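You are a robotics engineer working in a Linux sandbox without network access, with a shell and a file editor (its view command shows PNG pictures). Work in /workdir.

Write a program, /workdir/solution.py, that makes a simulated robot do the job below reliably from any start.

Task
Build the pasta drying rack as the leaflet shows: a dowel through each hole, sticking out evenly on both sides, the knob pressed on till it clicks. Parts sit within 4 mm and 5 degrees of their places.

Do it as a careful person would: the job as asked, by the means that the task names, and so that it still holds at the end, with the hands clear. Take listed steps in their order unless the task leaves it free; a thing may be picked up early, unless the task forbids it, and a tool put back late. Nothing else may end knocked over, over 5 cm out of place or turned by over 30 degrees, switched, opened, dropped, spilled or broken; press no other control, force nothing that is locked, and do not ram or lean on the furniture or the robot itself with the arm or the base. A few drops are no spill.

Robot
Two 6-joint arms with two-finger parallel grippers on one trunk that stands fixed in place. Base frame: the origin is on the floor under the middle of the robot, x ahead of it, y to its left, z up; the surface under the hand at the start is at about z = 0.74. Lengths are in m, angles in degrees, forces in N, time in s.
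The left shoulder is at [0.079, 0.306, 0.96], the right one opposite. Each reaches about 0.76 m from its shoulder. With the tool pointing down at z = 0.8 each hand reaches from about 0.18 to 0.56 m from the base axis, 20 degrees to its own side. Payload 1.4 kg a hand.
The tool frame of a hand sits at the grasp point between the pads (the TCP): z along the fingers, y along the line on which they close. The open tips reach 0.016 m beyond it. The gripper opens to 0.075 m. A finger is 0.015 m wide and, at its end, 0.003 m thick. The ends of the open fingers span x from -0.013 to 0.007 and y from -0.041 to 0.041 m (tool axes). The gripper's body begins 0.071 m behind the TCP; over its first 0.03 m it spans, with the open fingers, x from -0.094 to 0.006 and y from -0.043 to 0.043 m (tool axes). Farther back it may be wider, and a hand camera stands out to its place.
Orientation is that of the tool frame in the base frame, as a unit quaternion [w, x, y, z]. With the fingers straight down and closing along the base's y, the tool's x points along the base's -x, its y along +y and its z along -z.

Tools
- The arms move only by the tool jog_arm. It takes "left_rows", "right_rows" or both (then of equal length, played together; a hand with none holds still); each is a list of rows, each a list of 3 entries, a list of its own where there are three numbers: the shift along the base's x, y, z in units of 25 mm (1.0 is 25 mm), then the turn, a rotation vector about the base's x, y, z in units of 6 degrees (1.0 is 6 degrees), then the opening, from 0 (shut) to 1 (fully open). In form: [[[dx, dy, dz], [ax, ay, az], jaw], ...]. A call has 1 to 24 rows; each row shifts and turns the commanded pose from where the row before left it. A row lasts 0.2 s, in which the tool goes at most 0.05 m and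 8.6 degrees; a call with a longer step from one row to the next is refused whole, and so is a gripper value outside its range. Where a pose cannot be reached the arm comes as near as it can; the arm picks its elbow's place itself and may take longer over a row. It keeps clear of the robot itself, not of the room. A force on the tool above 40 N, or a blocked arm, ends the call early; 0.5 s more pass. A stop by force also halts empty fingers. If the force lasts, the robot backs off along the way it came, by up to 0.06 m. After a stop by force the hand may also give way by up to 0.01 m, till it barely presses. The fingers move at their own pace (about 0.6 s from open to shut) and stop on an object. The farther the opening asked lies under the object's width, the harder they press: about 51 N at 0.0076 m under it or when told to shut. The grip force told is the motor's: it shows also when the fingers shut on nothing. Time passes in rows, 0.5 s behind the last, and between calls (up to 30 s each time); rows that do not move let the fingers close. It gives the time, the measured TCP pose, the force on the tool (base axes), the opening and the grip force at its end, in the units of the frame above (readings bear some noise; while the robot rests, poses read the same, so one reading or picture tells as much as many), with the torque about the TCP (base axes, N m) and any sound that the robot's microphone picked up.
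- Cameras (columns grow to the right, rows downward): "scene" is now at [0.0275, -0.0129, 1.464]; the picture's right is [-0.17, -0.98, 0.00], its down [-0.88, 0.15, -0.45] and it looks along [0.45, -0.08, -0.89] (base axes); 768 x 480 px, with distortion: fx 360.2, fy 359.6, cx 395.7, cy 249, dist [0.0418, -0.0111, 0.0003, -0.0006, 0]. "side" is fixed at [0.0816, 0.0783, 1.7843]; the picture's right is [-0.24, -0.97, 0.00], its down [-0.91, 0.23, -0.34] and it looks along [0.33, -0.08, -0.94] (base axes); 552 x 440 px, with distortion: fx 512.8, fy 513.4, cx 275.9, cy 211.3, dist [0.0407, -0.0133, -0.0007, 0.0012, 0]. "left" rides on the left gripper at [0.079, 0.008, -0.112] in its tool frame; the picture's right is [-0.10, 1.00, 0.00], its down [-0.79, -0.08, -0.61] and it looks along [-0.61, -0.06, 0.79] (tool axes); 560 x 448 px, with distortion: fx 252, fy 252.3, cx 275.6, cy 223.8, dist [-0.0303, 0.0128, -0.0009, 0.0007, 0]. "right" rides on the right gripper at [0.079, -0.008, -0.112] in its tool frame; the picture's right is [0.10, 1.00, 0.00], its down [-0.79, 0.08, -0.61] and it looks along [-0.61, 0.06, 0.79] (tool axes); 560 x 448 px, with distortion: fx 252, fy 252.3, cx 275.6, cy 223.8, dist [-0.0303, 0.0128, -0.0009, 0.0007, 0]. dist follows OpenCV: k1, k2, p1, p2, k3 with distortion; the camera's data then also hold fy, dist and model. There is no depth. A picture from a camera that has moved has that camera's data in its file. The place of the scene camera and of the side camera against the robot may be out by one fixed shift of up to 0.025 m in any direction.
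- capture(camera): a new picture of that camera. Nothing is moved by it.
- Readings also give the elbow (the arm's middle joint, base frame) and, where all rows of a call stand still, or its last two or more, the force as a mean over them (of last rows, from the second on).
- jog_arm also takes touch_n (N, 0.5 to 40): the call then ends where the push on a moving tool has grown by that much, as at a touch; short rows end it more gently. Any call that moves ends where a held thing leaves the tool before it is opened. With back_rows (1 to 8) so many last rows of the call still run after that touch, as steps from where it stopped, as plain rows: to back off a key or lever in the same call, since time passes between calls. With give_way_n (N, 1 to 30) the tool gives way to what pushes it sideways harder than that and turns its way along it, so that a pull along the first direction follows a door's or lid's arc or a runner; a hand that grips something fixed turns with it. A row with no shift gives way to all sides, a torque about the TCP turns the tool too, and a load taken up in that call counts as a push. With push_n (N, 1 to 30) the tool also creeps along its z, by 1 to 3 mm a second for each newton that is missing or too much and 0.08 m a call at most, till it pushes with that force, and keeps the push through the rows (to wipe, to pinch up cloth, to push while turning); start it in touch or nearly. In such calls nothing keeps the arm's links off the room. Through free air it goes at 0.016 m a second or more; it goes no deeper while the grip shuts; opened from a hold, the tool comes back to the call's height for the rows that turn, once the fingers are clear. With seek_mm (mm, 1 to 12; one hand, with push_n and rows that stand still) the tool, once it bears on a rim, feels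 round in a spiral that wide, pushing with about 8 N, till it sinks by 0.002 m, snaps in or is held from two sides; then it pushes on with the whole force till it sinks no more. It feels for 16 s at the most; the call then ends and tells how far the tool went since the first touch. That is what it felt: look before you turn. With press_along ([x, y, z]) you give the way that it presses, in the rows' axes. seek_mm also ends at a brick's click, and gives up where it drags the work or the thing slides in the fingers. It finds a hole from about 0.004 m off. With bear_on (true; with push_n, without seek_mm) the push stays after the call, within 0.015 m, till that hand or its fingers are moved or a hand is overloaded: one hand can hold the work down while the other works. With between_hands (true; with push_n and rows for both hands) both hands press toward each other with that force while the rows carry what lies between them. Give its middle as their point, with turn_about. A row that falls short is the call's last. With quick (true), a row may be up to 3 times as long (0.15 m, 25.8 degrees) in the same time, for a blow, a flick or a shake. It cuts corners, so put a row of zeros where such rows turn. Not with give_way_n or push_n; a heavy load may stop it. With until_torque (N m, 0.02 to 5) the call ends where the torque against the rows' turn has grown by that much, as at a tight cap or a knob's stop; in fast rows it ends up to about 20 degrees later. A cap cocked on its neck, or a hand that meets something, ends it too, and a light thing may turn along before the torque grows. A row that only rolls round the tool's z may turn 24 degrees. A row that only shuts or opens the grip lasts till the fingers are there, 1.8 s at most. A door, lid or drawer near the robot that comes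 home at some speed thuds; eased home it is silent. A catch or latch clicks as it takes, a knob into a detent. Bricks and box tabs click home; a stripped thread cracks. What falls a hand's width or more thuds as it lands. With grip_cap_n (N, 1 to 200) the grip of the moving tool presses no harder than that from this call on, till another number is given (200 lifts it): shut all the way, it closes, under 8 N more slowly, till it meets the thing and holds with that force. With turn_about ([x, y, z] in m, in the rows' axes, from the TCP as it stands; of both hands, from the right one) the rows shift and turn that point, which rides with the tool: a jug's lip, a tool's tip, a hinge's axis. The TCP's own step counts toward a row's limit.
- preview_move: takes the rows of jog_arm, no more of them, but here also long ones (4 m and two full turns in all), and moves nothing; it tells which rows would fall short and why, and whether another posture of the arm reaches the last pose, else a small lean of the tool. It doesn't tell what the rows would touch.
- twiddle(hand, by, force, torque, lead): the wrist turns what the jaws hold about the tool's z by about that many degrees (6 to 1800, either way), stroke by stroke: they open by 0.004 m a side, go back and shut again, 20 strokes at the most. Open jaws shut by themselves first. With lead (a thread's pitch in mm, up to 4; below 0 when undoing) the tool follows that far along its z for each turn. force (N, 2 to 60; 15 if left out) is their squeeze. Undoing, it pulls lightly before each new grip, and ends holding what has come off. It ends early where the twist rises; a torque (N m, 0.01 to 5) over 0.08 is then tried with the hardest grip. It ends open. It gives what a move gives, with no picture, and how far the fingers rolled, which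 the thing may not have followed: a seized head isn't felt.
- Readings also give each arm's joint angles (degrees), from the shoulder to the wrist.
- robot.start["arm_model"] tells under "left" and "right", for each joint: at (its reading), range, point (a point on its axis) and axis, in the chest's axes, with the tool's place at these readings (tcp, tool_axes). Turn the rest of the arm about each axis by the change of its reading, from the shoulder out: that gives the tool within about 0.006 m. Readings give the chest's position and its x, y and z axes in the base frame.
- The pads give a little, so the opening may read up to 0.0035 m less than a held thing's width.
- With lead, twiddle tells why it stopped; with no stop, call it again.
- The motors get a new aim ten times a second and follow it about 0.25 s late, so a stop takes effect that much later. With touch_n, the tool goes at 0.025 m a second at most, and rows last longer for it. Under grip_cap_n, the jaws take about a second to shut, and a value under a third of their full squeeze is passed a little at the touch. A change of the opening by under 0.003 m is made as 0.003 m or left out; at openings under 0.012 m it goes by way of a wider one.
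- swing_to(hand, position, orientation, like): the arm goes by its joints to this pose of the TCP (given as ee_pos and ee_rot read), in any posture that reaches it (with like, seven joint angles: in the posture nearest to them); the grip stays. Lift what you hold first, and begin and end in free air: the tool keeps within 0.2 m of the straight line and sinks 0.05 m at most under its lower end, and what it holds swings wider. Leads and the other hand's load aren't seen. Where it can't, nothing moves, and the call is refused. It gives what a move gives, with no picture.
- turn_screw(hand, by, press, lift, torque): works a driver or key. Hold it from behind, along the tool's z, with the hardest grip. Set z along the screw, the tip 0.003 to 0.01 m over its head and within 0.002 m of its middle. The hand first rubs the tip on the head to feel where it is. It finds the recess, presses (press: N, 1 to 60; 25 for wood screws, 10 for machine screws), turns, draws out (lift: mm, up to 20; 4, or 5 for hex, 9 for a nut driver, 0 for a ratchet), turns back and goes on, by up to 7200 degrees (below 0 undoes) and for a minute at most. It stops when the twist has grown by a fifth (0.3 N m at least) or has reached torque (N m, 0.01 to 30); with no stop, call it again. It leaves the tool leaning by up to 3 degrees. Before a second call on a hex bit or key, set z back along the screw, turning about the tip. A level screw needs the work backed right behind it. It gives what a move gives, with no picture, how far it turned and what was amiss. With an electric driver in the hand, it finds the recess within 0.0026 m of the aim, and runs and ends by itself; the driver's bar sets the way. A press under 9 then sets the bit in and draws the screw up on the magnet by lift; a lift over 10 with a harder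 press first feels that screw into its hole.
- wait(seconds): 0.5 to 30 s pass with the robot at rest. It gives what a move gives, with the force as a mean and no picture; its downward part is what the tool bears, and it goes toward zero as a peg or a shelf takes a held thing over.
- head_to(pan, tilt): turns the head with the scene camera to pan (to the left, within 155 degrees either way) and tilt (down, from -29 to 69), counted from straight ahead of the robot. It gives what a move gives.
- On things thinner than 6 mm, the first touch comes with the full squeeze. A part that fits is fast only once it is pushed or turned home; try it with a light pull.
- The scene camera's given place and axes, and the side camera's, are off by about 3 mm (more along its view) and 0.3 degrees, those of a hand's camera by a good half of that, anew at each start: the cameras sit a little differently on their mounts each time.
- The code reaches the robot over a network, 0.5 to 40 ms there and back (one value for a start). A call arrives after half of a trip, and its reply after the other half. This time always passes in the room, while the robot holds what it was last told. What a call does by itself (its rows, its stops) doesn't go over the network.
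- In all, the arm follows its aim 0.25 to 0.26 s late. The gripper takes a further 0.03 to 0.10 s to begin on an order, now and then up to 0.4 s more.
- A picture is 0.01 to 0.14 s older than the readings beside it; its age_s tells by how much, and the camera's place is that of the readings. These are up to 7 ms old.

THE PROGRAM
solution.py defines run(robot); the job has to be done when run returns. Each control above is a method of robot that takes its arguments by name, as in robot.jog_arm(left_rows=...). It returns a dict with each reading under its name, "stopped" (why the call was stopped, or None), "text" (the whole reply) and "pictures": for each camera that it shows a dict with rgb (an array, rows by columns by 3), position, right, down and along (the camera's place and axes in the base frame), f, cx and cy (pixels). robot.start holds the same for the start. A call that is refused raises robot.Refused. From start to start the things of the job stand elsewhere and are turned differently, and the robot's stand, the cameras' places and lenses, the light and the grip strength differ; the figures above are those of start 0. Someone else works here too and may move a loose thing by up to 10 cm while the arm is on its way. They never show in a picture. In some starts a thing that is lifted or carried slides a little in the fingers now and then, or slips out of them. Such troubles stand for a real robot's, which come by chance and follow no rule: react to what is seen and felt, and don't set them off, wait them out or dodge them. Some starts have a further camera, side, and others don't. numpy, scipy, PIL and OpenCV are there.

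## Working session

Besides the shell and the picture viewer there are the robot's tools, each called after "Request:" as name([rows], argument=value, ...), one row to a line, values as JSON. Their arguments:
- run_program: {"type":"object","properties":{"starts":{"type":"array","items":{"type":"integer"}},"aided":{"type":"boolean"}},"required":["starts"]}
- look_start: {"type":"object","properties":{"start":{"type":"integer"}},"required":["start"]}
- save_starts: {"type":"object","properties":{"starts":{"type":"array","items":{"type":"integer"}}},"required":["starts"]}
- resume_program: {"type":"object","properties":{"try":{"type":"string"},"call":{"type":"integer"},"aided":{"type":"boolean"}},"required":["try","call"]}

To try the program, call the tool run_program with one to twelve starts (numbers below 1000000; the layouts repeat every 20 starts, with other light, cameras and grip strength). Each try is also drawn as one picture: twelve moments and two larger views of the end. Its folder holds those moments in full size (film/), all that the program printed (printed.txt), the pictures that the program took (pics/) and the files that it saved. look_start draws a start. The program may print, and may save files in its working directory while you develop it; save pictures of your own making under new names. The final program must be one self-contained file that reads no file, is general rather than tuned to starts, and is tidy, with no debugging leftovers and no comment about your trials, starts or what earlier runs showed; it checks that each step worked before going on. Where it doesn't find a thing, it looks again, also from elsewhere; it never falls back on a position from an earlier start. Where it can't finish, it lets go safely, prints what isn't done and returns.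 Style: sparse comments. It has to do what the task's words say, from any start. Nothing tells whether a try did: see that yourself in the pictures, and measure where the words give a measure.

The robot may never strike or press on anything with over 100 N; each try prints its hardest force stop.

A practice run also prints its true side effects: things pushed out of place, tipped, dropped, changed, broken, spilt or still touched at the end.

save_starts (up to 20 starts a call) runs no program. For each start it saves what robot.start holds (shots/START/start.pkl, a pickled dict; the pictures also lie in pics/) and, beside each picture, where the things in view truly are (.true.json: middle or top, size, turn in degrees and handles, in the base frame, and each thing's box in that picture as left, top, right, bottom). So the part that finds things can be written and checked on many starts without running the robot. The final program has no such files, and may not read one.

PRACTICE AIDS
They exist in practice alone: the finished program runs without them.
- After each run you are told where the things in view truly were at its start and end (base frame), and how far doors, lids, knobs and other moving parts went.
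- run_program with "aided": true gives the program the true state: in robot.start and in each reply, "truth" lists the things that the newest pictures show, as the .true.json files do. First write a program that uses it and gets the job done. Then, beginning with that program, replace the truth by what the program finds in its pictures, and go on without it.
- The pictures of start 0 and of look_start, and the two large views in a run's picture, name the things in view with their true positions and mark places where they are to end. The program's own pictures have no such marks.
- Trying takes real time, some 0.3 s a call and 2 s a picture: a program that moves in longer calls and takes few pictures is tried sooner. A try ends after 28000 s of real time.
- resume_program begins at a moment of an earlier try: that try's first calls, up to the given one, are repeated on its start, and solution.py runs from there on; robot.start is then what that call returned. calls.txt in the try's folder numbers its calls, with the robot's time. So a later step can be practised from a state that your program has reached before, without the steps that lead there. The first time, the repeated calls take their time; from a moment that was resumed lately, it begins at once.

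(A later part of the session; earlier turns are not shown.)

Request:
run_program(starts=[109,110,117,111,114,108,113,118,102,105], aided=true)

```text
start 109: the program ran to its end; ended at 212 s after 131 calls; force stops 0; side effects: none; picture: runs/066_start109/film.png
truly, at the start (base frame, m): rack foot middle [0.558, -0.061, 0.755], turned -127.0 degrees; rack post middle [0.493, 0.107, 0.754], turned -95.0 degrees; long dowel middle [0.498, 0.319, 0.757], turned 6.0 degrees; long dowel middle [0.502, 0.279, 0.757], turned 6.0 degrees; long dowel middle [0.483, -0.214, 0.757], turned -5.0 degrees; long dowel middle [0.48, -0.254, 0.757], turned -5.0 degrees; long dowel middle [0.506, 0.239, 0.757], turned 6.0 degrees; long dowel middle [0.511, 0.201, 0.757], turned 6.0 degrees; long dowel middle [0.476, -0.293, 0.757], turned -5.0 degrees; long dowel middle [0.473, -0.332, 0.757], turned -5.0 degrees; red knob middle [0.361, -0.004, 0.756], turned -156.0 degrees; short peppermint stick middle [0.42, 0.512, 0.769], turned -90.0 degrees; gingerbread man middle [0.395, 0.568, 0.778], turned -90.0 degrees; fir tree cookie middle [0.445, 0.568, 0.779], turned -90.0 degrees; short peppermint stick middle [0.47, 0.512, 0.769], turned -90.0 degrees; cookie rack middle [0.445, 0.55, 0.747], turned -90.0 degrees
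truly, at the end (base frame, m): rack foot middle [0.56, -0.063, 0.755], turned -127.0 degrees; rack post middle [0.56, -0.063, 0.889], turned -127.0 degrees; long dowel middle [0.498, 0.319, 0.757], turned 6.0 degrees; long dowel middle [0.502, 0.279, 0.757], turned 6.0 degrees; long dowel middle [0.483, -0.214, 0.757], turned -5.0 degrees; long dowel middle [0.48, -0.254, 0.757], turned -5.0 degrees; long dowel middle [0.506, 0.239, 0.757], turned 6.0 degrees; long dowel middle [0.511, 0.201, 0.757], turned 6.0 degrees; long dowel middle [0.476, -0.293, 0.757], turned -5.0 degrees; long dowel middle [0.473, -0.332, 0.757], turned -5.0 degrees; red knob middle [0.361, -0.004, 0.756], turned -156.0 degrees; dowel rest middle [0.478, -0.273, 0.748], turned -95.0 degrees; leaflet middle [0.776, 0.032, 0.873], turned -90.0 degrees; dowel rest middle [0.504, 0.26, 0.748], turned -84.0 degrees
Trying again because the post slipped out of the left hand.

start 110: the program ran to its end; ended at 314 s after 207 calls; force stops 0; side effects: none; picture: runs/066_start110/film.png
truly, at the start (base frame, m): rack foot middle [0.456, -0.109, 0.755], turned -94.0 degrees; rack post middle [0.487, 0.031, 0.754], turned -91.0 degrees; long dowel middle [0.424, 0.222, 0.757], turned 12.0 degrees; long dowel middle [0.433, 0.183, 0.757], turned 12.0 degrees; long dowel middle [0.481, -0.302, 0.757], turned -9.0 degrees; long dowel middle [0.475, -0.342, 0.757], turned -9.0 degrees; long dowel middle [0.441, 0.144, 0.757], turned 12.0 degrees; long dowel middle [0.449, 0.106, 0.757], turned 12.0 degrees; long dowel middle [0.469, -0.381, 0.757], turned -9.0 degrees; long dowel middle [0.462, -0.42, 0.757], turned -9.0 degrees; red knob middle [0.581, -0.126, 0.756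], turned -94.0 degrees; dowel rest middle [0.437, 0.164, 0.748], turned -78.0 degrees; dowel rest middle [0.472, -0.361, 0.748], turned -99.0 degrees; short peppermint stick middle [0.37, 0.412, 0.769], turned -90.0 degrees; long peppermint stick middle [0.565, 0.296, 0.758], turned -90.0 degrees
truly, at the end (base frame, m): rack foot middle [0.458, -0.117, 0.755], turned -136.0 degrees; rack post middle [0.458, -0.117, 0.889], turned -136.0 degrees; long dowel middle [0.424, 0.222, 0.757], turned 12.0 degrees; long dowel middle [0.433, 0.183, 0.757], turned 12.0 degrees; long dowel middle [0.481, -0.302, 0.757], turned -9.0 degrees; long dowel middle [0.475, -0.342, 0.757], turned -9.0 degrees; long dowel middle [0.441, 0.144, 0.757], turned 12.0 degrees; long dowel middle [0.449, 0.106, 0.757], turned 12.0 degrees; long dowel middle [0.469, -0.381, 0.757], turned -9.0 degrees; long dowel middle [0.462, -0.42, 0.757], turned -9.0 degrees; red knob middle [0.562, -0.245, 0.756], turned -136.0 degrees; dowel rest middle [0.472, -0.361, 0.748], turned -99.0 degrees; dowel rest middle [0.437, 0.164, 0.748], turned -78.0 degrees; leaflet middle [0.744, -0.11, 0.873], turned -90.0 degrees; long peppermint stick middle [0.565, 0.296, 0.758], turned -90.0 degrees
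Trying again because the post slipped out of the left hand.
Trying again because the foot is not where it was.

start 117: the program ran to its end; ended at 230 s after 141 calls; force stops 0; side effects: none; picture: runs/066_start117/film.png
truly, at the start (base frame, m): rack foot middle [0.498, -0.033, 0.755], turned -9.0 degrees; rack post middle [0.464, 0.103, 0.754], turned -95.0 degrees; long dowel middle [0.467, 0.294, 0.757], turned -6.0 degrees; long dowel middle [0.463, 0.254, 0.757], turned -6.0 degrees; long dowel middle [0.474, -0.189, 0.757], turned -9.0 degrees; long dowel middle [0.468, -0.228, 0.757], turned -9.0 degrees; long dowel middle [0.459, 0.214, 0.757], turned -6.0 degrees; long dowel middle [0.455, 0.176, 0.757], turned -6.0 degrees; long dowel middle [0.462, -0.268, 0.757], turned -9.0 degrees; long dowel middle [0.456, -0.306, 0.757], turned -9.0 degrees; red knob middle [0.336, -0.06, 0.756], turned -98.0 degrees; dowel rest middle [0.461, 0.235, 0.748], turned -96.0 degrees; dowel rest middle [0.465, -0.248, 0.748], turned -99.0 degrees; long peppermint stick middle [0.565, 0.396, 0.758], turned -90.0 degrees; short peppermint stick middle [0.37, 0.512, 0.769], turned -90.0 degrees
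truly, at the end (base frame, m): rack foot middle [0.491, -0.051, 0.755], turned 46.0 degrees; rack post middle [0.491, -0.05, 0.889], turned 46.0 degrees; long dowel middle [0.467, 0.294, 0.757], turned -6.0 degrees; long dowel middle [0.463, 0.254, 0.757], turned -6.0 degrees; long dowel middle [0.474, -0.189, 0.757], turned -9.0 degrees; long dowel middle [0.468, -0.228, 0.757], turned -9.0 degrees; long dowel middle [0.459, 0.214, 0.757], turned -6.0 degrees; long dowel middle [0.455, 0.176, 0.757], turned -6.0 degrees; long dowel middle [0.462, -0.268, 0.757], turned -9.0 degrees; long dowel middle [0.456, -0.306, 0.757], turned -9.0 degrees; red knob middle [0.336, -0.06, 0.756], turned -98.0 degrees; dowel rest middle [0.465, -0.248, 0.748], turned -99.0 degrees; dowel rest middle [0.461, 0.235, 0.748], turned -96.0 degrees; leaflet middle [0.733, 0.087, 0.873], turned -90.0 degrees; long peppermint stick middle [0.565, 0.396, 0.758], turned -90.0 degrees
Trying again because the post slipped out of the left hand.

start 111: the program ran to its end; ended at 192 s after 123 calls; force stops 0; side effects: none; picture: runs/066_start111/film.png
truly, at the start (base frame, m): rack foot middle [0.305, -0.155, 0.755], turned 22.0 degrees; rack post middle [0.343, -0.019, 0.754], turned -89.0 degrees; long dowel middle [0.377, 0.172, 0.757], turned 2.0 degrees; long dowel middle [0.378, 0.132, 0.757], turned 2.0 degrees; long dowel middle [0.371, -0.354, 0.757], turned -13.0 degrees; long dowel middle [0.362, -0.393, 0.757], turned -13.0 degrees; long dowel middle [0.379, 0.092, 0.757], turned 2.0 degrees; long dowel middle [0.381, 0.053, 0.757], turned 2.0 degrees; long dowel middle [0.354, -0.432, 0.757], turned -13.0 degrees; long dowel middle [0.345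, -0.47, 0.757], turned -13.0 degrees; red knob middle [0.446, -0.279, 0.756], turned 130.0 degrees; dowel rest middle [0.358, -0.412, 0.748], turned -103.0 degrees; dowel rest middle [0.379, 0.112, 0.748], turned -88.0 degrees; long peppermint stick middle [0.465, 0.246, 0.758], turned -90.0 degrees; leaflet middle [0.639, -0.145, 0.873], turned -89.0 degrees; short peppermint stick middle [0.32, 0.362, 0.769], turned -90.0 degrees
truly, at the end (base frame, m): rack foot middle [0.345, -0.173, 0.755], turned 45.0 degrees; rack post middle [0.345, -0.173, 0.889], turned -135.0 degrees; long dowel middle [0.377, 0.172, 0.757], turned 2.0 degrees; long dowel middle [0.378, 0.132, 0.757], turned 2.0 degrees; long dowel middle [0.371, -0.354, 0.757], turned -13.0 degrees; long dowel middle [0.362, -0.393, 0.757], turned -13.0 degrees; long dowel middle [0.379, 0.092, 0.757], turned 2.0 degrees; long dowel middle [0.381, 0.053, 0.757], turned 2.0 degrees; long dowel middle [0.354, -0.432, 0.757], turned -13.0 degrees; long dowel middle [0.345, -0.47, 0.757], turned -13.0 degrees; red knob middle [0.446, -0.279, 0.756], turned 130.0 degrees; dowel rest middle [0.358, -0.412, 0.748], turned -103.0 degrees; dowel rest middle [0.379, 0.112, 0.748], turned -88.0 degrees; leaflet middle [0.639, -0.145, 0.873], turned -89.0 degrees; long peppermint stick middle [0.465, 0.246, 0.758], turned -90.0 degrees
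Trying again because the foot is not where it was.

start 114: the program ran to its end; ended at 174 s after 93 calls; force stops 0; side effects: none; picture: runs/066_start114/film.png
truly, at the start (base frame, m): rack foot middle [0.375, -0.06, 0.755], turned 166.0 degrees; rack post middle [0.293, 0.068, 0.754], turned -90.0 degrees; long dowel middle [0.34, 0.275, 0.757], turned 0.0 degrees; long dowel middle [0.34, 0.235, 0.757], turned 0.0 degrees; long dowel middle [0.334, -0.263, 0.757], turned -9.0 degrees; long dowel middle [0.328, -0.302, 0.757], turned -9.0 degrees; long dowel middle [0.34, 0.195, 0.757], turned 0.0 degrees; long dowel middle [0.34, 0.156, 0.757], turned 0.0 degrees; long dowel middle [0.322, -0.342, 0.757], turned -9.0 degrees; long dowel middle [0.316, -0.38, 0.757], turned -9.0 degrees; red knob middle [0.233, 0.0, 0.756], turned -2.0 degrees; dowel rest middle [0.34, 0.216, 0.748], turned -90.0 degrees; dowel rest middle [0.325, -0.321, 0.748], turned -99.0 degrees; long peppermint stick middle [0.415, 0.346, 0.758], turned -90.0 degrees; leaflet middle [0.594, -0.06, 0.873], turned -90.0 degrees; gingerbread roof middle [0.415, 0.431, 0.755], turned -90.0 degrees
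truly, at the end (base frame, m): rack foot middle [0.301, -0.083, 0.755], turned -135.0 degrees; rack post middle [0.415, -0.102, 0.754], turned 157.0 degrees; long dowel middle [0.34, 0.275, 0.757], turned 0.0 degrees; long dowel middle [0.34, 0.235, 0.757], turned 0.0 degrees; long dowel middle [0.334, -0.263, 0.757], turned -9.0 degrees; long dowel middle [0.328, -0.302, 0.757], turned -9.0 degrees; long dowel middle [0.34, 0.195, 0.757], turned 0.0 degrees; long dowel middle [0.34, 0.156, 0.757], turned 0.0 degrees; long dowel middle [0.322, -0.342, 0.757], turned -9.0 degrees; long dowel middle [0.316, -0.38, 0.757], turned -9.0 degrees; red knob middle [0.233, 0.0, 0.756], turned -2.0 degrees; gingerbread man middle [0.195, 0.518, 0.778], turned -90.0 degrees; fir tree cookie middle [0.245, 0.518, 0.779], turned -90.0 degrees; short peppermint stick middle [0.22, 0.462, 0.769], turned -90.0 degrees; surfboard cookie middle [0.295, 0.518, 0.783], turned -90.0 degrees; short peppermint stick middle [0.27, 0.462, 0.769], turned -90.0 degrees
Trying again because the post slipped out of the left hand.
Trying again because the post cannot be brought to its place.
Trying again because the post cannot be brought to its place.
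Trying again because the post cannot be brought to its place.
Stopped because the post cannot be brought to its place. Not done: the post is not in the foot; hole 1 has no dowel; hole 2 has no dowel; hole 3 has no dowel; hole 4 has no dowel; hole 5 has no dowel; hole 6 has no dowel; hole 7 has no dowel; hole 8 has no dowel; the knob is not on.

start 108: the program ran to its end; ended at 254 s after 159 calls; force stops 0; side effects: none; picture: runs/066_start108/film.png
truly, at the start (base frame, m): rack foot middle [0.44, -0.035, 0.755], turned -89.0 degrees; rack post middle [0.39, 0.114, 0.754], turned -88.0 degrees; long dowel middle [0.384, 0.305, 0.757], turned 6.0 degrees; long dowel middle [0.388, 0.265, 0.757], turned 6.0 degrees; long dowel middle [0.422, -0.185, 0.757], turned -2.0 degrees; long dowel middle [0.421, -0.225, 0.757], turned -2.0 degrees; long dowel middle [0.392, 0.226, 0.757], turned 6.0 degrees; long dowel middle [0.396, 0.187, 0.757], turned 6.0 degrees; long dowel middle [0.42, -0.265, 0.757], turned -2.0 degrees; long dowel middle [0.418, -0.303, 0.757], turned -2.0 degrees; red knob middle [0.336, -0.035, 0.756], turned 110.0 degrees; dowel rest middle [0.42, -0.244, 0.748], turned -92.0 degrees; dowel rest middle [0.39, 0.246, 0.748], turned -84.0 degrees; long peppermint stick middle [0.515, 0.396, 0.758], turned -90.0 degrees; leaflet middle [0.679, -0.017, 0.873], turned -89.0 degrees; short peppermint stick middle [0.32, 0.512, 0.769], turned -90.0 degrees
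truly, at the end (base frame, m): rack foot middle [0.399, -0.039, 0.755], turned -135.0 degrees; rack post middle [0.399, -0.039, 0.889], turned -136.0 degrees; long dowel middle [0.384, 0.305, 0.757], turned 6.0 degrees; long dowel middle [0.388, 0.266, 0.757], turned 6.0 degrees; long dowel middle [0.422, -0.185, 0.757], turned -2.0 degrees; long dowel middle [0.421, -0.225, 0.757], turned -2.0 degrees; long dowel middle [0.392, 0.226, 0.757], turned 6.0 degrees; long dowel middle [0.396, 0.187, 0.757], turned 6.0 degrees; long dowel middle [0.42, -0.265, 0.757], turned -2.0 degrees; long dowel middle [0.418, -0.303, 0.757], turned -2.0 degrees; red knob middle [0.255, -0.034, 0.756], turned -56.0 degrees; dowel rest middle [0.42, -0.244, 0.748], turned -92.0 degrees; dowel rest middle [0.39, 0.246, 0.748], turned -84.0 degrees; leaflet middle [0.679, -0.017, 0.873], turned -89.0 degrees; long peppermint stick middle [0.515, 0.396, 0.758], turned -90.0 degrees
Trying again because the post slipped out of the left hand.

start 113: the program ran to its end; ended at 225 s after 144 calls; force stops 0; side effects: none; picture: runs/066_start113/film.png
truly, at the start (base frame, m): rack foot middle [0.456, -0.011, 0.755], turned -90.0 degrees; rack post middle [0.38, 0.123, 0.754], turned -94.0 degrees; long dowel middle [0.392, 0.325, 0.757], turned 1.0 degrees; long dowel middle [0.392, 0.285, 0.757], turned 1.0 degrees; long dowel middle [0.453, -0.204, 0.757], turned 6.0 degrees; long dowel middle [0.457, -0.244, 0.757], turned 6.0 degrees; long dowel middle [0.392, 0.245, 0.757], turned 1.0 degrees; long dowel middle [0.393, 0.206, 0.757], turned 1.0 degrees; long dowel middle [0.461, -0.284, 0.757], turned 6.0 degrees; long dowel middle [0.465, -0.323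, 0.757], turned 6.0 degrees; red knob middle [0.355, -0.059, 0.756], turned 93.0 degrees; dowel rest middle [0.392, 0.266, 0.748], turned -89.0 degrees; dowel rest middle [0.459, -0.264, 0.748], turned -84.0 degrees; leaflet middle [0.681, 0.053, 0.873], turned -91.0 degrees; long peppermint stick middle [0.515, 0.396, 0.758], turned -90.0 degrees; short peppermint stick middle [0.32, 0.512, 0.769], turned -90.0 degrees
truly, at the end (base frame, m): rack foot middle [0.404, -0.031, 0.755], turned -135.0 degrees; rack post middle [0.384, 0.123, 0.754], turned -4.0 degrees; long dowel middle [0.392, 0.325, 0.757], turned 1.0 degrees; long dowel middle [0.392, 0.285, 0.757], turned 1.0 degrees; long dowel middle [0.453, -0.204, 0.757], turned 6.0 degrees; long dowel middle [0.457, -0.244, 0.757], turned 6.0 degrees; long dowel middle [0.392, 0.245, 0.757], turned 1.0 degrees; long dowel middle [0.393, 0.206, 0.757], turned 1.0 degrees; long dowel middle [0.461, -0.284, 0.757], turned 6.0 degrees; long dowel middle [0.465, -0.323, 0.757], turned 6.0 degrees; red knob middle [0.364, -0.16, 0.756], turned 32.0 degrees; gingerbread man middle [0.295, 0.568, 0.778], turned -90.0 degrees; short peppermint stick middle [0.32, 0.512, 0.769], turned -90.0 degrees; fir tree cookie middle [0.345, 0.568, 0.779], turned -90.0 degrees; short peppermint stick middle [0.37, 0.512, 0.769], turned -90.0 degrees; cookie rack middle [0.345, 0.55, 0.747], turned -90.0 degrees
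Trying again because the post slipped out of the left hand.
Trying again because the post cannot be brought to its place.
Trying again because the post cannot be brought to its place.
Trying again because the post cannot be brought to its place.
Stopped because the post cannot be brought to its place. Not done: the post is not in the foot; hole 1 has no dowel; hole 2 has no dowel; hole 3 has no dowel; hole 4 has no dowel; hole 5 has no dowel; hole 6 has no dowel; hole 7 has no dowel; hole 8 has no dowel; the knob is not on.

start 118: the program ran to its end; ended at 258 s after 177 calls; force stops 0; side effects: none; picture: runs/066_start118/film.png
truly, at the start (base frame, m): rack foot middle [0.486, -0.009, 0.755], turned -74.0 degrees; rack post middle [0.443, 0.123, 0.754], turned -89.0 degrees; long dowel middle [0.456, 0.332, 0.757], turned 7.0 degrees; long dowel middle [0.461, 0.292, 0.757], turned 7.0 degrees; long dowel middle [0.467, -0.221, 0.757], turned -2.0 degrees; long dowel middle [0.465, -0.261, 0.757], turned -2.0 degrees; long dowel middle [0.465, 0.252, 0.757], turned 7.0 degrees; long dowel middle [0.47, 0.214, 0.757], turned 7.0 degrees; long dowel middle [0.464, -0.301, 0.757], turned -2.0 degrees; long dowel middle [0.462, -0.34, 0.757], turned -2.0 degrees; red knob middle [0.311, -0.118, 0.756], turned 91.0 degrees; short peppermint stick middle [0.37, 0.512, 0.769], turned -90.0 degrees; gingerbread man middle [0.345, 0.568, 0.778], turned -90.0 degrees; short peppermint stick middle [0.42, 0.512, 0.769], turned -90.0 degrees; fir tree cookie middle [0.395, 0.568, 0.779], turned -90.0 degrees; cookie rack middle [0.395, 0.55, 0.747], turned -90.0 degrees
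truly, at the end (base frame, m): rack foot middle [0.448, -0.022, 0.755], turned -136.0 degrees; rack post middle [0.448, -0.023, 0.889], turned -135.0 degrees; long dowel middle [0.456, 0.332, 0.757], turned 7.0 degrees; long dowel middle [0.461, 0.292, 0.757], turned 7.0 degrees; long dowel middle [0.467, -0.221, 0.757], turned -2.0 degrees; long dowel middle [0.465, -0.261, 0.757], turned -2.0 degrees; long dowel middle [0.465, 0.252, 0.757], turned 7.0 degrees; long dowel middle [0.47, 0.214, 0.757], turned 7.0 degrees; long dowel middle [0.464, -0.301, 0.757], turned -2.0 degrees; long dowel middle [0.462, -0.34, 0.757], turned -2.0 degrees; red knob middle [0.311, -0.118, 0.756], turned 91.0 degrees; dowel rest middle [0.465, -0.281, 0.748], turned -92.0 degrees; leaflet middle [0.725, -0.076, 0.873], turned -91.0 degrees; dowel rest middle [0.463, 0.273, 0.748], turned -83.0 degrees; long peppermint stick middle [0.565, 0.396, 0.758], turned -90.0 degrees
Trying again because the post slipped out of the left hand.

start 102: the program ran to its end; ended at 407 s after 276 calls; force stops 0; side effects: none; picture: runs/066_start102/film.png
truly, at the start (base frame, m): rack foot middle [0.26, -0.149, 0.755], turned -175.0 degrees; rack post middle [0.327, -0.03, 0.754], turned -91.0 degrees; long dowel middle [0.297, 0.177, 0.757], turned -2.0 degrees; long dowel middle [0.295, 0.137, 0.757], turned -2.0 degrees; long dowel middle [0.287, -0.33, 0.757], turned -5.0 degrees; long dowel middle [0.284, -0.37, 0.757], turned -5.0 degrees; long dowel middle [0.293, 0.097, 0.757], turned -2.0 degrees; long dowel middle [0.292, 0.058, 0.757], turned -2.0 degrees; long dowel middle [0.281, -0.41, 0.757], turned -5.0 degrees; long dowel middle [0.278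, -0.449, 0.757], turned -5.0 degrees; red knob middle [0.396, -0.23, 0.756], turned 64.0 degrees; dowel rest middle [0.294, 0.118, 0.748], turned -92.0 degrees; dowel rest middle [0.283, -0.389, 0.748], turned -95.0 degrees; long peppermint stick middle [0.415, 0.246, 0.758], turned -90.0 degrees; leaflet middle [0.585, -0.16, 0.873], turned -91.0 degrees; short peppermint stick middle [0.27, 0.362, 0.769], turned -90.0 degrees
truly, at the end (base frame, m): rack foot middle [0.302, -0.179, 0.755], turned 135.0 degrees; rack post middle [0.302, -0.179, 0.889], turned 135.0 degrees; long dowel middle [0.297, 0.177, 0.757], turned -2.0 degrees; long dowel middle [0.295, 0.137, 0.757], turned -2.0 degrees; long dowel middle [0.287, -0.33, 0.757], turned -5.0 degrees; long dowel middle [0.284, -0.37, 0.757], turned -5.0 degrees; long dowel middle [0.293, 0.097, 0.757], turned -2.0 degrees; long dowel middle [0.292, 0.058, 0.757], turned -2.0 degrees; long dowel middle [0.281, -0.41, 0.757], turned -5.0 degrees; long dowel middle [0.278, -0.449, 0.757], turned -5.0 degrees; red knob middle [0.441, -0.135, 0.756], turned 154.0 degrees; dowel rest middle [0.283, -0.389, 0.748], turned -95.0 degrees; leaflet middle [0.585, -0.16, 0.873], turned -91.0 degrees; dowel rest middle [0.294, 0.118, 0.748], turned -92.0 degrees; long peppermint stick middle [0.415, 0.246, 0.758], turned -90.0 degrees
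Trying again because the knob is not where it was.
Trying again because the post slipped out of the left hand.
Trying again because the post would not go in.

start 105: the program ran to its end; ended at 400 s after 254 calls; force stops 0; side effects: none; picture: runs/066_start105/film.png
truly, at the start (base frame, m): rack foot middle [0.368, -0.112, 0.755], turned -90.0 degrees; rack post middle [0.298, 0.03, 0.754], turned -91.0 degrees; long dowel middle [0.269, 0.208, 0.757], turned 5.0 degrees; long dowel middle [0.272, 0.168, 0.757], turned 5.0 degrees; long dowel middle [0.319, -0.316, 0.757], turned -1.0 degrees; long dowel middle [0.319, -0.356, 0.757], turned -1.0 degrees; long dowel middle [0.276, 0.128, 0.757], turned 5.0 degrees; long dowel middle [0.28, 0.089, 0.757], turned 5.0 degrees; long dowel middle [0.318, -0.396, 0.757], turned -1.0 degrees; long dowel middle [0.317, -0.435, 0.757], turned -1.0 degrees; red knob middle [0.269, -0.143, 0.756], turned 103.0 degrees; dowel rest middle [0.274, 0.148, 0.748], turned -85.0 degrees; dowel rest middle [0.318, -0.375, 0.748], turned -91.0 degrees; leaflet middle [0.581, -0.101, 0.873], turned -87.0 degrees; long peppermint stick middle [0.415, 0.296, 0.758], turned -90.0 degrees; short peppermint stick middle [0.27, 0.412, 0.769], turned -90.0 degrees
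truly, at the end (base frame, m): rack foot middle [0.296, -0.118, 0.755], turned -136.0 degrees; rack post middle [0.296, -0.118, 0.889], turned -136.0 degrees; long dowel middle [0.269, 0.208, 0.757], turned 5.0 degrees; long dowel middle [0.272, 0.168, 0.757], turned 5.0 degrees; long dowel middle [0.319, -0.316, 0.757], turned -1.0 degrees; long dowel middle [0.319, -0.356, 0.757], turned -1.0 degrees; long dowel middle [0.276, 0.128, 0.757], turned 5.0 degrees; long dowel middle [0.28, 0.089, 0.757], turned 5.0 degrees; long dowel middle [0.318, -0.396, 0.757], turned -1.0 degrees; long dowel middle [0.317, -0.435, 0.757], turned -1.0 degrees; red knob middle [0.269, -0.257, 0.756], turned -122.0 degrees; dowel rest middle [0.318, -0.375, 0.748], turned -91.0 degrees; leaflet middle [0.593, -0.103, 0.873], turned -89.0 degrees; dowel rest middle [0.274, 0.148, 0.748], turned -85.0 degrees; long peppermint stick middle [0.415, 0.296, 0.758], turned -90.0 degrees
Trying again because the foot is not where it was.
Trying again because the post slipped out of the left hand.
Trying again because the left arm was stopped: stopped in row 3 (left hand): the arm was blocked; the commanded pose is now the measured one.
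Trying again because the post sits askew in the left hand.
Trying again because the left arm was stopped: stopped in row 4 (left hand): the arm was blocked; the commanded pose is now the measured one.
```

```bash
cd /workdir; for s in 113 114 105 102 110 111; do echo == $s; grep -v "checkpoint\|held width\|put off" runs/066_start$s/log.txt | sed -n '/STEP 5/,$p' | cut -c1-175; done
```

```text
== 113
  90.4 STEP 5 draw_post_near
  90.4 STEP 6 place_foot
  90.4  pick k left grasp 7 comfort 13 [352.71 -55.2  755.94]
 115.4  put k [ 358.58 -156.09  756.  ]
 126.1    TRUTH moved red knob [355. -59. 756.] 93.0 -> [ 364. -160.  756.] 32.0 @ pic 16
 126.1  pick f left grasp 8 comfort 20 [453.13  -5.28 740.8 ]
 129.7    ERR 17 f [7. 4. 1.]
 131.4    ERR 18 f [7. 3. 1.]
 138.6    ERR 19 20 f [6. 4. 1.]
 138.6  put f [398.58 -24.09 740.  ]
 142.0    ERR 21 22 f [1. 7. 2.]
 150.1    TRUTH moved rack foot [456. -11. 755.] -90.0 -> [404. -31. 755.] -135.0 @ pic 23
 150.1    ERR 23 f [1. 7. 0.]
 150.1 STEP 7 set_post
 150.1  pick p left grasp 8 comfort 18 [233.96 137.96 754.72]
 155.3    ERR 24 p [  1.  -7. -10.]
 157.8    ERR 25 p [  1.  -8. -10.]
 166.2    ERR 26 27 p [ 1. -5. -8.]
 166.2  enter p left comfort 19 way [-0. -0. -1.]
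 168.7 INJECT slip p [339.33  89.64 812.26]
 171.6 TROUBLE the post slipped out of the left hand @ ['set_post:1738', 'enter:1645', 'go:1030', 'play:921', 'feel:1165']
 178.6    TRUTH moved rack post [380. 123. 754.] -94.0 -> [445. 117. 754.] -4.0 @ pic 28
 178.6   find 28 missing []
 178.6  pick p left grasp 97 comfort 6 [298.66 116.52 752.39]
 190.0    slid 29 post 8
 190.0    ERR 29 p [-8.  0. -7.]
 191.8    ERR 30 p [-9.  0. -7.]
 199.1    ERR 31 32 p [-7. -1. -6.]
 199.1  put p [234.92 136.99 754.73]
 201.4    ERR 33 34 p [-5. -2. -7.]
 208.8    TRUTH moved rack post [445. 117. 754.] -4.0 -> [384. 123. 754.] -4.0 @ pic 35
 208.8    ERR 35 p [-4. -1. -8.]
 208.8 TROUBLE the post cannot be brought to its place @ ['set_post:1736', 'fetch:1555']
 215.5   find 36 missing []
 215.5 TROUBLE the post cannot be brought to its place @ ['set_post:1736', 'fetch:1555']
 218.5   find 37 missing []
 218.5 TROUBLE the post cannot be brought to its place @ ['set_post:1736', 'fetch:1555']
 221.5   find 38 missing []
 221.5 TROUBLE the post cannot be brought to its place @ ['set_post:1736', 'fetch:1555']
== 114
  92.1 STEP 5 draw_post_near
  92.1 STEP 6 place_foot
  92.1  pick f right grasp 7 comfort 20 [374.76 -61.88 740.65]
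 113.9  put f [300.   -82.88 740.  ]
 124.7    TRUTH moved rack foot [375. -60. 755.] 166.0 -> [301. -83. 755.] -135.0 @ pic 16
 124.7 STEP 7 set_post
 124.7  pick p left grasp 21 comfort 18 [152.23  66.71 754.71]
 140.5  enter p left comfort 16 way [-0.  0. -1.]
 143.8 INJECT slip p [ 329.79 -126.24  826.4 ]
 146.5 TROUBLE the post slipped out of the left hand @ ['set_post:1738', 'enter:1645', 'go:1030', 'play:921', 'feel:1165']
 156.1    TRUTH moved rack post [293.  68. 754.] -90.0 -> [ 415. -102.  754.] 157.0 @ pic 21
 156.1   find 21 missing []
 156.1 TROUBLE the post cannot be brought to its place @ ['set_post:1735', 'move:1667', 'fetch:1555']
 165.2   find 22 missing []
 165.2 TROUBLE the post cannot be brought to its place @ ['set_post:1735', 'move:1667', 'fetch:1555']
 168.1   find 23 missing []
 168.1 TROUBLE the post cannot be brought to its place @ ['set_post:1735', 'move:1667', 'fetch:1555']
 170.9   find 24 missing []
 170.9 TROUBLE the post cannot be brought to its place @ ['set_post:1735', 'move:1667', 'fetch:1555']
== 105
  96.8 STEP 5 draw_post_near
  96.8 STEP 6 place_foot
  96.8  pick k right grasp 1 comfort 13 [ 263.21 -135.55  756.16]
 112.0    TRUTH moved rack foot [ 368. -112.  755.] -90.0 -> [ 368. -208.  755.] -90.0 @ pic 10
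 112.0    ERR 10 k [11. -1.  0.]
 113.5    ERR 11 k [11. -1.  0.]
 120.9    ERR 12 13 k [10. -1. -1.]
 120.9  put k [ 265.   -250.96  756.  ]
 128.9    ERR 14 15 k [-7. -3. -1.]
 135.2    TRUTH moved red knob [ 269. -143.  756.] 103.0 -> [ 269. -257.  756.] -122.0 @ pic 16
 135.2    ERR 16 k [-7. -4. -0.]
 135.2  pick f right grasp 2 comfort 20 [ 362.22 -102.21  740.67]
 141.7   see x4 17r f 25/84 | moved [0. 0. 0. 0. 0. 0.] ASTRAY f
 141.7 TROUBLE the foot is not where it was @ ['place_foot:1711', 'move:1667', 'fetch:1554', 'pick:1503', 'grasp:1481', 'confirm:1461']
 149.0   find 18 missing []
 149.0  pick f right grasp 2 comfort 20 [ 364.25 -198.46  740.03]
 162.1    ERR 19 f [10.  4. -0.]
 163.7    ERR 20 f [10.  4. -0.]
 170.9    ERR 21 22 f [ 9.  4. -0.]
 170.9  put f [ 290.   -110.96  740.  ]
 174.3    ERR 23 24 f [ 2. 10.  1.]
 181.6    TRUTH moved rack foot [ 368. -208.  755.] -90.0 -> [ 298. -119.  755.] -136.0 @ pic 25
 181.6    ERR 25 f [ 1. 10.  0.]
 181.6 STEP 7 set_post
 181.6  pick p left grasp 21 comfort 15 [148.49  37.33 754.56]
 191.4    ERR 26 p [  1.  -7. -15.]
 193.9    ERR 27 p [  1.  -7. -15.]
 199.3    ERR 28 29 p [  2.  -9. -11.]
 199.3  enter p left comfort 12 way [-0.  0. -1.]
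 200.6 INJECT slip p [194.45  26.46 797.84]
 203.3 TROUBLE the post slipped out of the left hand @ ['set_post:1738', 'enter:1645', 'go:1030', 'play:921', 'feel:1165']
 211.5    TRUTH moved rack post [298.  30. 754.] -91.0 -> [343.  17. 754.] -86.0 @ pic 30
 211.5   find 30 missing []
 211.5  pick p left grasp 21 comfort 6 [195.13  12.63 749.21]
 225.2    ERR 31 p [  2.  -9. -11.]
 226.8    ERR 32 p [  2.  -9. -11.]
 228.0    !! ['the left forearm leant on something, up to 21 N', 'stopped in row 3 (left hand): the arm was blocked; the commanded pose is now the measured one']
 230.5 TROUBLE the left arm was stopped: stopped in row 3 (left hand): the arm was bl @ ['set_post:1736', 'fetch:1554', 'pick:1503', 'grasp:1485', 'settle:935', 'line:932', 's
 238.7   find 33 missing []
 238.7  pick p left grasp 22 comfort 3 [195.18  12.61 748.89]
 251.9    TRUTH moved leaflet [ 581. -101.  873.] -87.0 -> [ 589. -102.  873.] -89.0 @ pic 34
 251.9    ERR 34 p [  1. -10. -12.]
 255.6    ERR 35 p [  2. -10. -12.]
 263.9    ERR 36 37 p [  3. -11. -10.]
 263.9  enter p left comfort 1 way [-0. -0. -1.]
 269.5    ERR 38 39 p [-2. -1.  4.] f [ 1. 10.  0.]
 274.8    ERR 40 f [ 0. 11.  1.]
 276.2    ERR 41 f [ 0. 11.  1.]
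 282.9    ERR 42 f [ 1. 11.  1.]
 284.8    ERR 43 f [ 1. 11.  1.]
 286.1    ERR 44 f [ 1. 11.  1.]
 287.5    ERR 45 f [ 1. 11.  1.]
 294.3    ERR 46 f [ 1. 11.  0.]
 294.3    inhand 46 p [-1.9 -0.3 -0.6 -0.3  5.   0.5]
 295.9    ERR 47 48 f [ 1. 10.  0.]
 300.8    ERR 49 f [ 2. 10.  0.]
 302.3 TROUBLE the post sits askew in the left hand @ ['set_post:1738', 'enter:1649', 'line_up:1624']
 307.7   find 50 missing []
 307.7  put p [189.65  11.61 756.1 ]
 314.1    ERR 51 52 p [  3. -12. -10.]
 321.6    ERR 53 p [  2. -10. -12.]
 321.6  pick p left grasp 21 comfort 8 [187.59  11.63 756.26]
 323.9    ERR 54 p [  1. -10. -10.]
 326.4    ERR 55 p [  1. -10. -10.]
 327.9    !! ['the left forearm leant on something, up to 17 N', 'stopped in row 4 (left hand): the arm was blocked; the commanded pose is now the measured one']
 330.4 TROUBLE the left arm was stopped: stopped in row 4 (left hand): the arm was bl @ ['set_post:1736', 'fetch:1554', 'pick:1503', 'grasp:1485', 'settle:935', 'line:932', 's
 338.6   find 56 missing []
 338.6  pick p left grasp 22 comfort 4 [192.43  12.89 750.07]
 352.1    TRUTH moved leaflet [ 589. -102.  873.] -89.0 -> [ 593. -103.  873.] -89.0 @ pic 57
 352.1    ERR 57 p [  1. -11. -11.]
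 354.7    ERR 58 p [  1. -10. -12.]
 361.0    ERR 59 60 p [  3. -11. -10.]
 361.0  enter p left comfort 3 way [-0. -0. -1.]
 366.6    ERR 61 62 p [-2. -1.  4.] f [ 1. 10.  0.]
 371.1    ERR 63 f [ 2. 10.  0.]
 372.6    ERR 64 f [ 2. 10.  0.]
 373.9    ERR 65 f [ 2. 10.  0.]
 381.2    ERR 66 f [ 2. 10.  0.]
 382.9    ERR 67 f [ 2. 11.  0.]
 384.2    ERR 68 f [ 2. 11.  0.]
 385.5    ERR 69 f [ 2. 11.  0.]
 386.8    ERR 70 f [ 2. 11.  0.]
 393.7    ERR 71 f [ 2. 11.  0.]
 393.7  entered [ 0.1 -0.2  4.4  0.1  0.3  0.3]
 395.4    ERR 72 f [ 3. 12.  0.]
 399.6    ERR 73 f [ 2. 11.  0.]
== 102
  99.0 STEP 5 draw_post_near
  99.0 STEP 6 place_foot
  99.0  pick k right grasp 5 comfort 13 [ 387.01 -233.65  756.49]
 111.8    ERR 10 k [-10.  -8.   0.]
 113.3   see x4 11r k 7/44 | moved [0. 0. 0. 0. 0. 0.] ASTRAY k
 113.3 TROUBLE the knob is not where it was @ ['place_foot:1710', 'move:1667', 'fetch:1554', 'pick:1503', 'grasp:1483', 'confirm:1461']
 119.2   find 12 missing []
 119.2  pick k right grasp 5 comfort 13 [ 386.77 -233.79  755.53]
 131.2    ERR 13 k [ -5. -11.  -0.]
 134.5    ERR 14 k [ -5. -11.  -1.]
 137.5    ERR 15 k [ -5. -11.  -1.]
 139.0    ERR 16 k [ -5. -11.  -1.]
 146.4    ERR 17 18 k [ -1. -10.  -1.]
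 146.4    inhand 17 18 k [-1.2 -4.   2.   0.4  0.3 -0. ]
 146.4  put k [ 430.   -135.76  756.  ]
 150.5    ERR 19 20 k [-8.  6. -2.]
 156.9    TRUTH moved red knob [ 396. -230.  756.] 64.0 -> [ 441. -135.  756.] 154.0 @ pic 21
 156.9    ERR 21 k [-9.  7. -0.]
 156.9  pick f right grasp 6 comfort 20 [ 249.16 -152.63  740.95]
 160.9    ERR 22 f [13.  3.  1.]
 162.5    ERR 23 f [13.  3.  1.]
 170.6    ERR 24 25 f [13.  2.  3.]
 170.6  put f [ 290.   -181.76  740.  ]
 174.0    ERR 26 27 f [ 6. 11.  2.]
 180.2    TRUTH moved rack foot [ 260. -149.  755.] -175.0 -> [ 302. -179.  755.] 135.0 @ pic 28
 180.2    ERR 28 f [ 7. 11.  0.]
 180.2 STEP 7 set_post
 180.2  pick p left grasp 0 comfort 7 [176.1  -31.18 754.71]
 190.1    ERR 29 p [  1.   3. -15.]
 191.6    ERR 30 p [  1.   4. -16.]
 198.8    ERR 31 32 p [  1.   4. -15.]
 198.8  enter p left comfort 7 way [-0. -0. -1.]
 200.2 INJECT slip p [182.66 -21.77 810.67]
 201.5    !! ['heard: thud']
 202.8 TROUBLE the post slipped out of the left hand @ ['set_post:1738', 'enter:1645', 'go:1030', 'play:921', 'feel:1165']
 211.2    TRUTH moved rack post [327. -30. 754.] -91.0 -> [339. -45. 754.] -105.0 @ pic 33
 211.2   find 33 missing []
 211.2  pick p right grasp 7 comfort 5 [193.12 -10.8  751.74]
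 222.2    ERR 34 p [  2.   6. -10.]
 225.4    ERR 35 p [  2.   5. -10.]
 228.4    ERR 36 p [  2.   5. -12.]
 231.9    ERR 37 p [  2.   5. -11.]
 238.0    ERR 38 39 p [  2.   5. -10.]
 238.0  put p [177.3  -31.72 754.67]
 239.9    ERR 40 41 p [  2.   2. -12.]
 247.9    TRUTH moved rack post [339. -45. 754.] -105.0 -> [329. -31. 754.] -90.0 @ pic 42
 247.9    ERR 42 p [  1.   3. -11.]
 247.9  pick p left grasp 0 comfort 7 [176.75 -31.81 755.09]
 259.5    ERR 43 p [  1.   3. -15.]
 261.0    ERR 44 p [  1.   3. -16.]
 266.6    ERR 45 46 p [  2.   4. -15.]
 266.6  enter p left comfort 7 way [-0. -0. -1.]
 273.1    ERR 47 48 f [ 6. 10.  0.]
 279.3    ERR 49 f [ 7. 10.  0.]
 280.7    ERR 50 f [ 7. 10.  0.]
 289.0    ERR 51 f [ 7. 10.  0.]
 290.8    ERR 52 f [ 7. 10.  0.]
 292.1    ERR 53 f [ 7. 10.  0.]
 299.0    ERR 54 f [ 7. 11.  0.]
 300.3    ERR 55 56 f [ 7. 11.  0.]
 303.2    ERR 57 f [ 7. 10.  0.]
 304.7    ERR 58 f [ 7. 10.  0.]
 306.0    ERR 59 f [ 7. 10.  0.]
 315.9    ERR 60 f [ 7. 11.  0.]
 317.6    ERR 61 f [ 7. 11.  0.]
 318.9    ERR 62 f [ 7. 11.  0.]
 325.7    ERR 63 f [ 8. 12.  0.]
 327.0    ERR 64 65 f [ 7. 11.  0.]
 329.6    ERR 66 f [ 7. 11.  0.]
 331.1    ERR 67 f [ 7. 11.  0.]
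 332.3    ERR 68 f [ 7. 11.  0.]
 341.8    ERR 69 f [ 7. 11.  0.]
 343.3    ERR 70 f [ 7. 11.  0.]
 344.6    ERR 71 f [ 7. 11.  0.]
 345.9    ERR 72 f [ 7. 11.  0.]
 347.2    ERR 73 f [ 7. 11.  0.]
 348.5    ERR 74 f [ 7. 11.  0.]
 349.8    ERR 75 f [ 7. 11.  0.]
 351.1    ERR 76 f [ 7. 11.  0.]
 357.9    ERR 77 f [ 7. 11.  0.]
 359.2 TROUBLE the post would not go in @ ['set_post:1738', 'enter:1656']
 366.2   find 78 missing []
 366.2  enter p left comfort 5 way [-0.  0. -1.]
 368.3    ERR 79 80 f [ 7. 11.  0.]
 379.3    ERR 81 f [ 7. 11.  0.]
 380.7    ERR 82 f [ 7. 11.  0.]
 382.0    ERR 83 f [ 7. 11.  0.]
 392.4    ERR 84 f [ 7. 11.  0.]
 394.0    ERR 85 f [ 7. 11.  0.]
 400.9    ERR 86 f [ 7. 11.  0.]
 400.9  entered [-0.4 -0.7  6.9  0.1  0.3  0.3]
 402.6    ERR 87 f [ 7. 11.  0.]
 407.2    ERR 88 f [ 7. 12.  0.]
== 110
  92.5 STEP 5 draw_post_near
  92.5  pick p left grasp 13 comfort 8 [355.45  46.99 754.3 ]
 100.7    ERR 10 p [  0. -18.   7.]
 103.2    ERR 11 p [  0. -18.   7.]
 108.9 INJECT slip p [349.23  48.9  791.24]
 111.3 TROUBLE the post slipped out of the left hand @ ['draw_post_near:1697', 'move:1667', 'fetch:1554', 'pick:1505', 'back_off:1045', 'shift:929', 'play:921', 'feel:1165']
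 119.7    TRUTH moved rack post [487.  31. 754.] -91.0 -> [483.  30. 754.] -91.0 @ pic 12
 119.7   find 12 missing []
 119.7  pick p left grasp 13 comfort 7 [351.83  46.17 753.3 ]
 132.5    ERR 13 p [ -0. -18.   8.]
 134.0    ERR 14 p [ -0. -18.   8.]
 139.3    ERR 15 16 p [  1. -17.   7.]
 139.3  put p [291.83  45.6  753.02]
 141.6    ERR 17 18 p [  1. -16.   8.]
 141.6    inhand 17 18 p [-0.4 -0.   2.5 -0.   2.5 -0.1]
 148.7    TRUTH moved rack post [483.  30. 754.] -91.0 -> [425.  31. 754.] -91.0 @ pic 19
 148.7    ERR 19 p [ -0. -16.   8.]
 148.7 STEP 6 place_foot
 148.7  pick f right grasp 3 comfort 20 [467.55 -93.1  740.37]
 164.1    TRUTH moved rack foot [ 456. -109.  755.] -94.0 -> [413. -84. 755.] -95.0 @ pic 20
 164.1   see x4 20r f 21/102 | moved [0. 0. 0. 0. 0. 0.] ASTRAY f
 164.1 TROUBLE the foot is not where it was @ ['place_foot:1711', 'move:1667', 'fetch:1554', 'pick:1503', 'grasp:1481', 'confirm:1461']
 171.4   find 21 missing []
 171.4  pick k right grasp 7 comfort 13 [ 593.   -106.78  756.08]
 185.4    ERR 22 k [22.  4.  0.]
 186.8    ERR 23 k [23.  3. -0.]
 194.5    ERR 24 25 k [23.  5.  2.]
 194.5  put k [ 573.8  -230.34  756.  ]
 197.6    ERR 26 27 k [15. 16.  0.]
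 204.6    TRUTH moved red knob [ 581. -126.  756.] -94.0 -> [ 562. -245.  756.] -136.0 @ pic 28
 204.6    ERR 28 k [14. 16.  0.]
 204.6  pick f right grasp 8 comfort 20 [423.02 -68.85 740.1 ]
 208.8    ERR 29 f [-16.   9.   0.]
 210.3    ERR 30 f [-16.   9.   0.]
 217.5    ERR 31 32 f [-16.  10.   1.]
 217.5  put f [ 468.8  -101.34  740.  ]
 220.6    ERR 33 34 f [-19.  -3.   0.]
 226.8    TRUTH moved rack foot [413. -84. 755.] -95.0 -> [ 458. -117.  755.] -136.0 @ pic 35
 226.8    ERR 35 f [-20.  -4.   0.]
 226.8 STEP 7 set_post
 226.8  pick p left grasp 10 comfort 18 [293.11  45.73 753.2 ]
 237.1    ERR 36 p [ -0. -17.   7.]
 239.6    ERR 37 p [ -0. -17.   7.]
 245.8    ERR 38 39 p [  2. -16.   7.]
 245.8  enter p left comfort 18 way [-0. -0. -1.]
 252.0    ERR 40 41 f [-19.  -4.   0.]
 256.4    ERR 42 f [-19.  -4.   0.]
 257.8    ERR 43 f [-19.  -4.   0.]
 264.1    ERR 44 f [-19.  -4.  -0.]
 265.9    ERR 45 f [-19.  -4.  -0.]
 267.2    ERR 46 f [-19.  -4.  -0.]
 268.5    ERR 47 f [-19.  -4.  -0.]
 269.8    ERR 48 f [-19.  -4.  -0.]
 271.0    ERR 49 f [-19.  -4.  -0.]
 277.9    ERR 50 f [-19.  -3.  -0.]
 279.3    ERR 51 52 p [2. 1. 2.] f [-20.  -3.  -0.]
 287.3    ERR 53 f [-20.  -2.  -0.]
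 289.0    ERR 54 f [-20.  -1.  -0.]
 295.5    ERR 55 f [-20.  -2.  -0.]
 296.9    ERR 56 f [-20.  -2.  -0.]
 298.2    ERR 57 f [-20.  -2.  -0.]
 299.7    ERR 58 f [-20.  -2.  -0.]
 301.0    ERR 59 f [-20.  -2.  -0.]
 307.8    ERR 60 f [-20.  -2.  -0.]
 307.8  entered [ 0.4  0.2  5.4 -0.   0.1 -0.1]
 309.5    ERR 61 f [-20.  -2.  -0.]
 313.7    ERR 62 f [-20.  -3.  -0.]
== 111
  89.5 STEP 5 draw_post_near
  89.5 STEP 6 place_foot
  89.5  pick f right grasp 7 comfort 20 [ 305.8  -149.43  740.57]
  99.7    TRUTH moved rack foot [ 305. -155.  755.] 22.0 -> [ 312. -207.  755.] 21.0 @ pic 10
  99.7   see x4 10r f 22/84 | moved [0. 0. 0. 0. 0. 0.] ASTRAY f
  99.7 TROUBLE the foot is not where it was @ ['place_foot:1711', 'move:1667', 'fetch:1554', 'pick:1503', 'grasp:1481', 'confirm:1461']
 105.8   find 11 missing []
 105.8  pick f right grasp 2 comfort 20 [ 314.11 -202.24  740.05]
 125.4  put f [ 345.3 -164.2  740. ]
 128.0    ERR 16 17 f [5. 3. 1.]
 135.1    TRUTH moved rack foot [ 312. -207.  755.] 21.0 -> [ 344. -172.  755.] 44.0 @ pic 18
 135.1    ERR 18 f [6. 4. 0.]
 135.1 STEP 7 set_post
 135.1  pick p left grasp 8 comfort 15 [202.02 -16.25 754.39]
 145.3    ERR 19 p [ 0. -7. -5.]
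 146.8    ERR 20 p [ 0. -7. -5.]
 151.8 INJECT slip p [198.74 -16.26 769.16]
 155.8 INJECT failed
 156.9    TRUTH moved rack post [343. -19. 754.] -89.0 -> [346. -23. 773.] -89.0 @ pic 21
 156.9    ERR 21 22 p [ 3. -8. -2.]
 156.9    inhand 21 22 p [-5.9 -2.5 12.8 -0.3 -0.3  0.2]
 156.9  enter p left comfort 21 way [ 0.  0. -1.]
 161.9    ERR 23 24 f [7. 4. 1.]
 167.6    ERR 25 f [4. 5. 1.]
 169.0    ERR 26 f [4. 5. 1.]
 170.2    ERR 27 f [4. 5. 1.]
 172.7    ERR 28 f [5. 5. 1.]
 174.2    ERR 29 f [5. 5. 1.]
 175.5    ERR 30 f [4. 5. 1.]
 176.7    ERR 31 f [4. 5. 1.]
 178.1    ERR 32 f [4. 5. 1.]
 179.4    ERR 33 f [4. 5. 1.]
 186.2    ERR 34 f [4. 5. 1.]
 186.2  entered [ 0.2  1.   7.4  0.1 -0.2  0.6]
 187.8    ERR 35 f [4. 5. 1.]
 191.9    ERR 36 f [4. 5. 1.]
```

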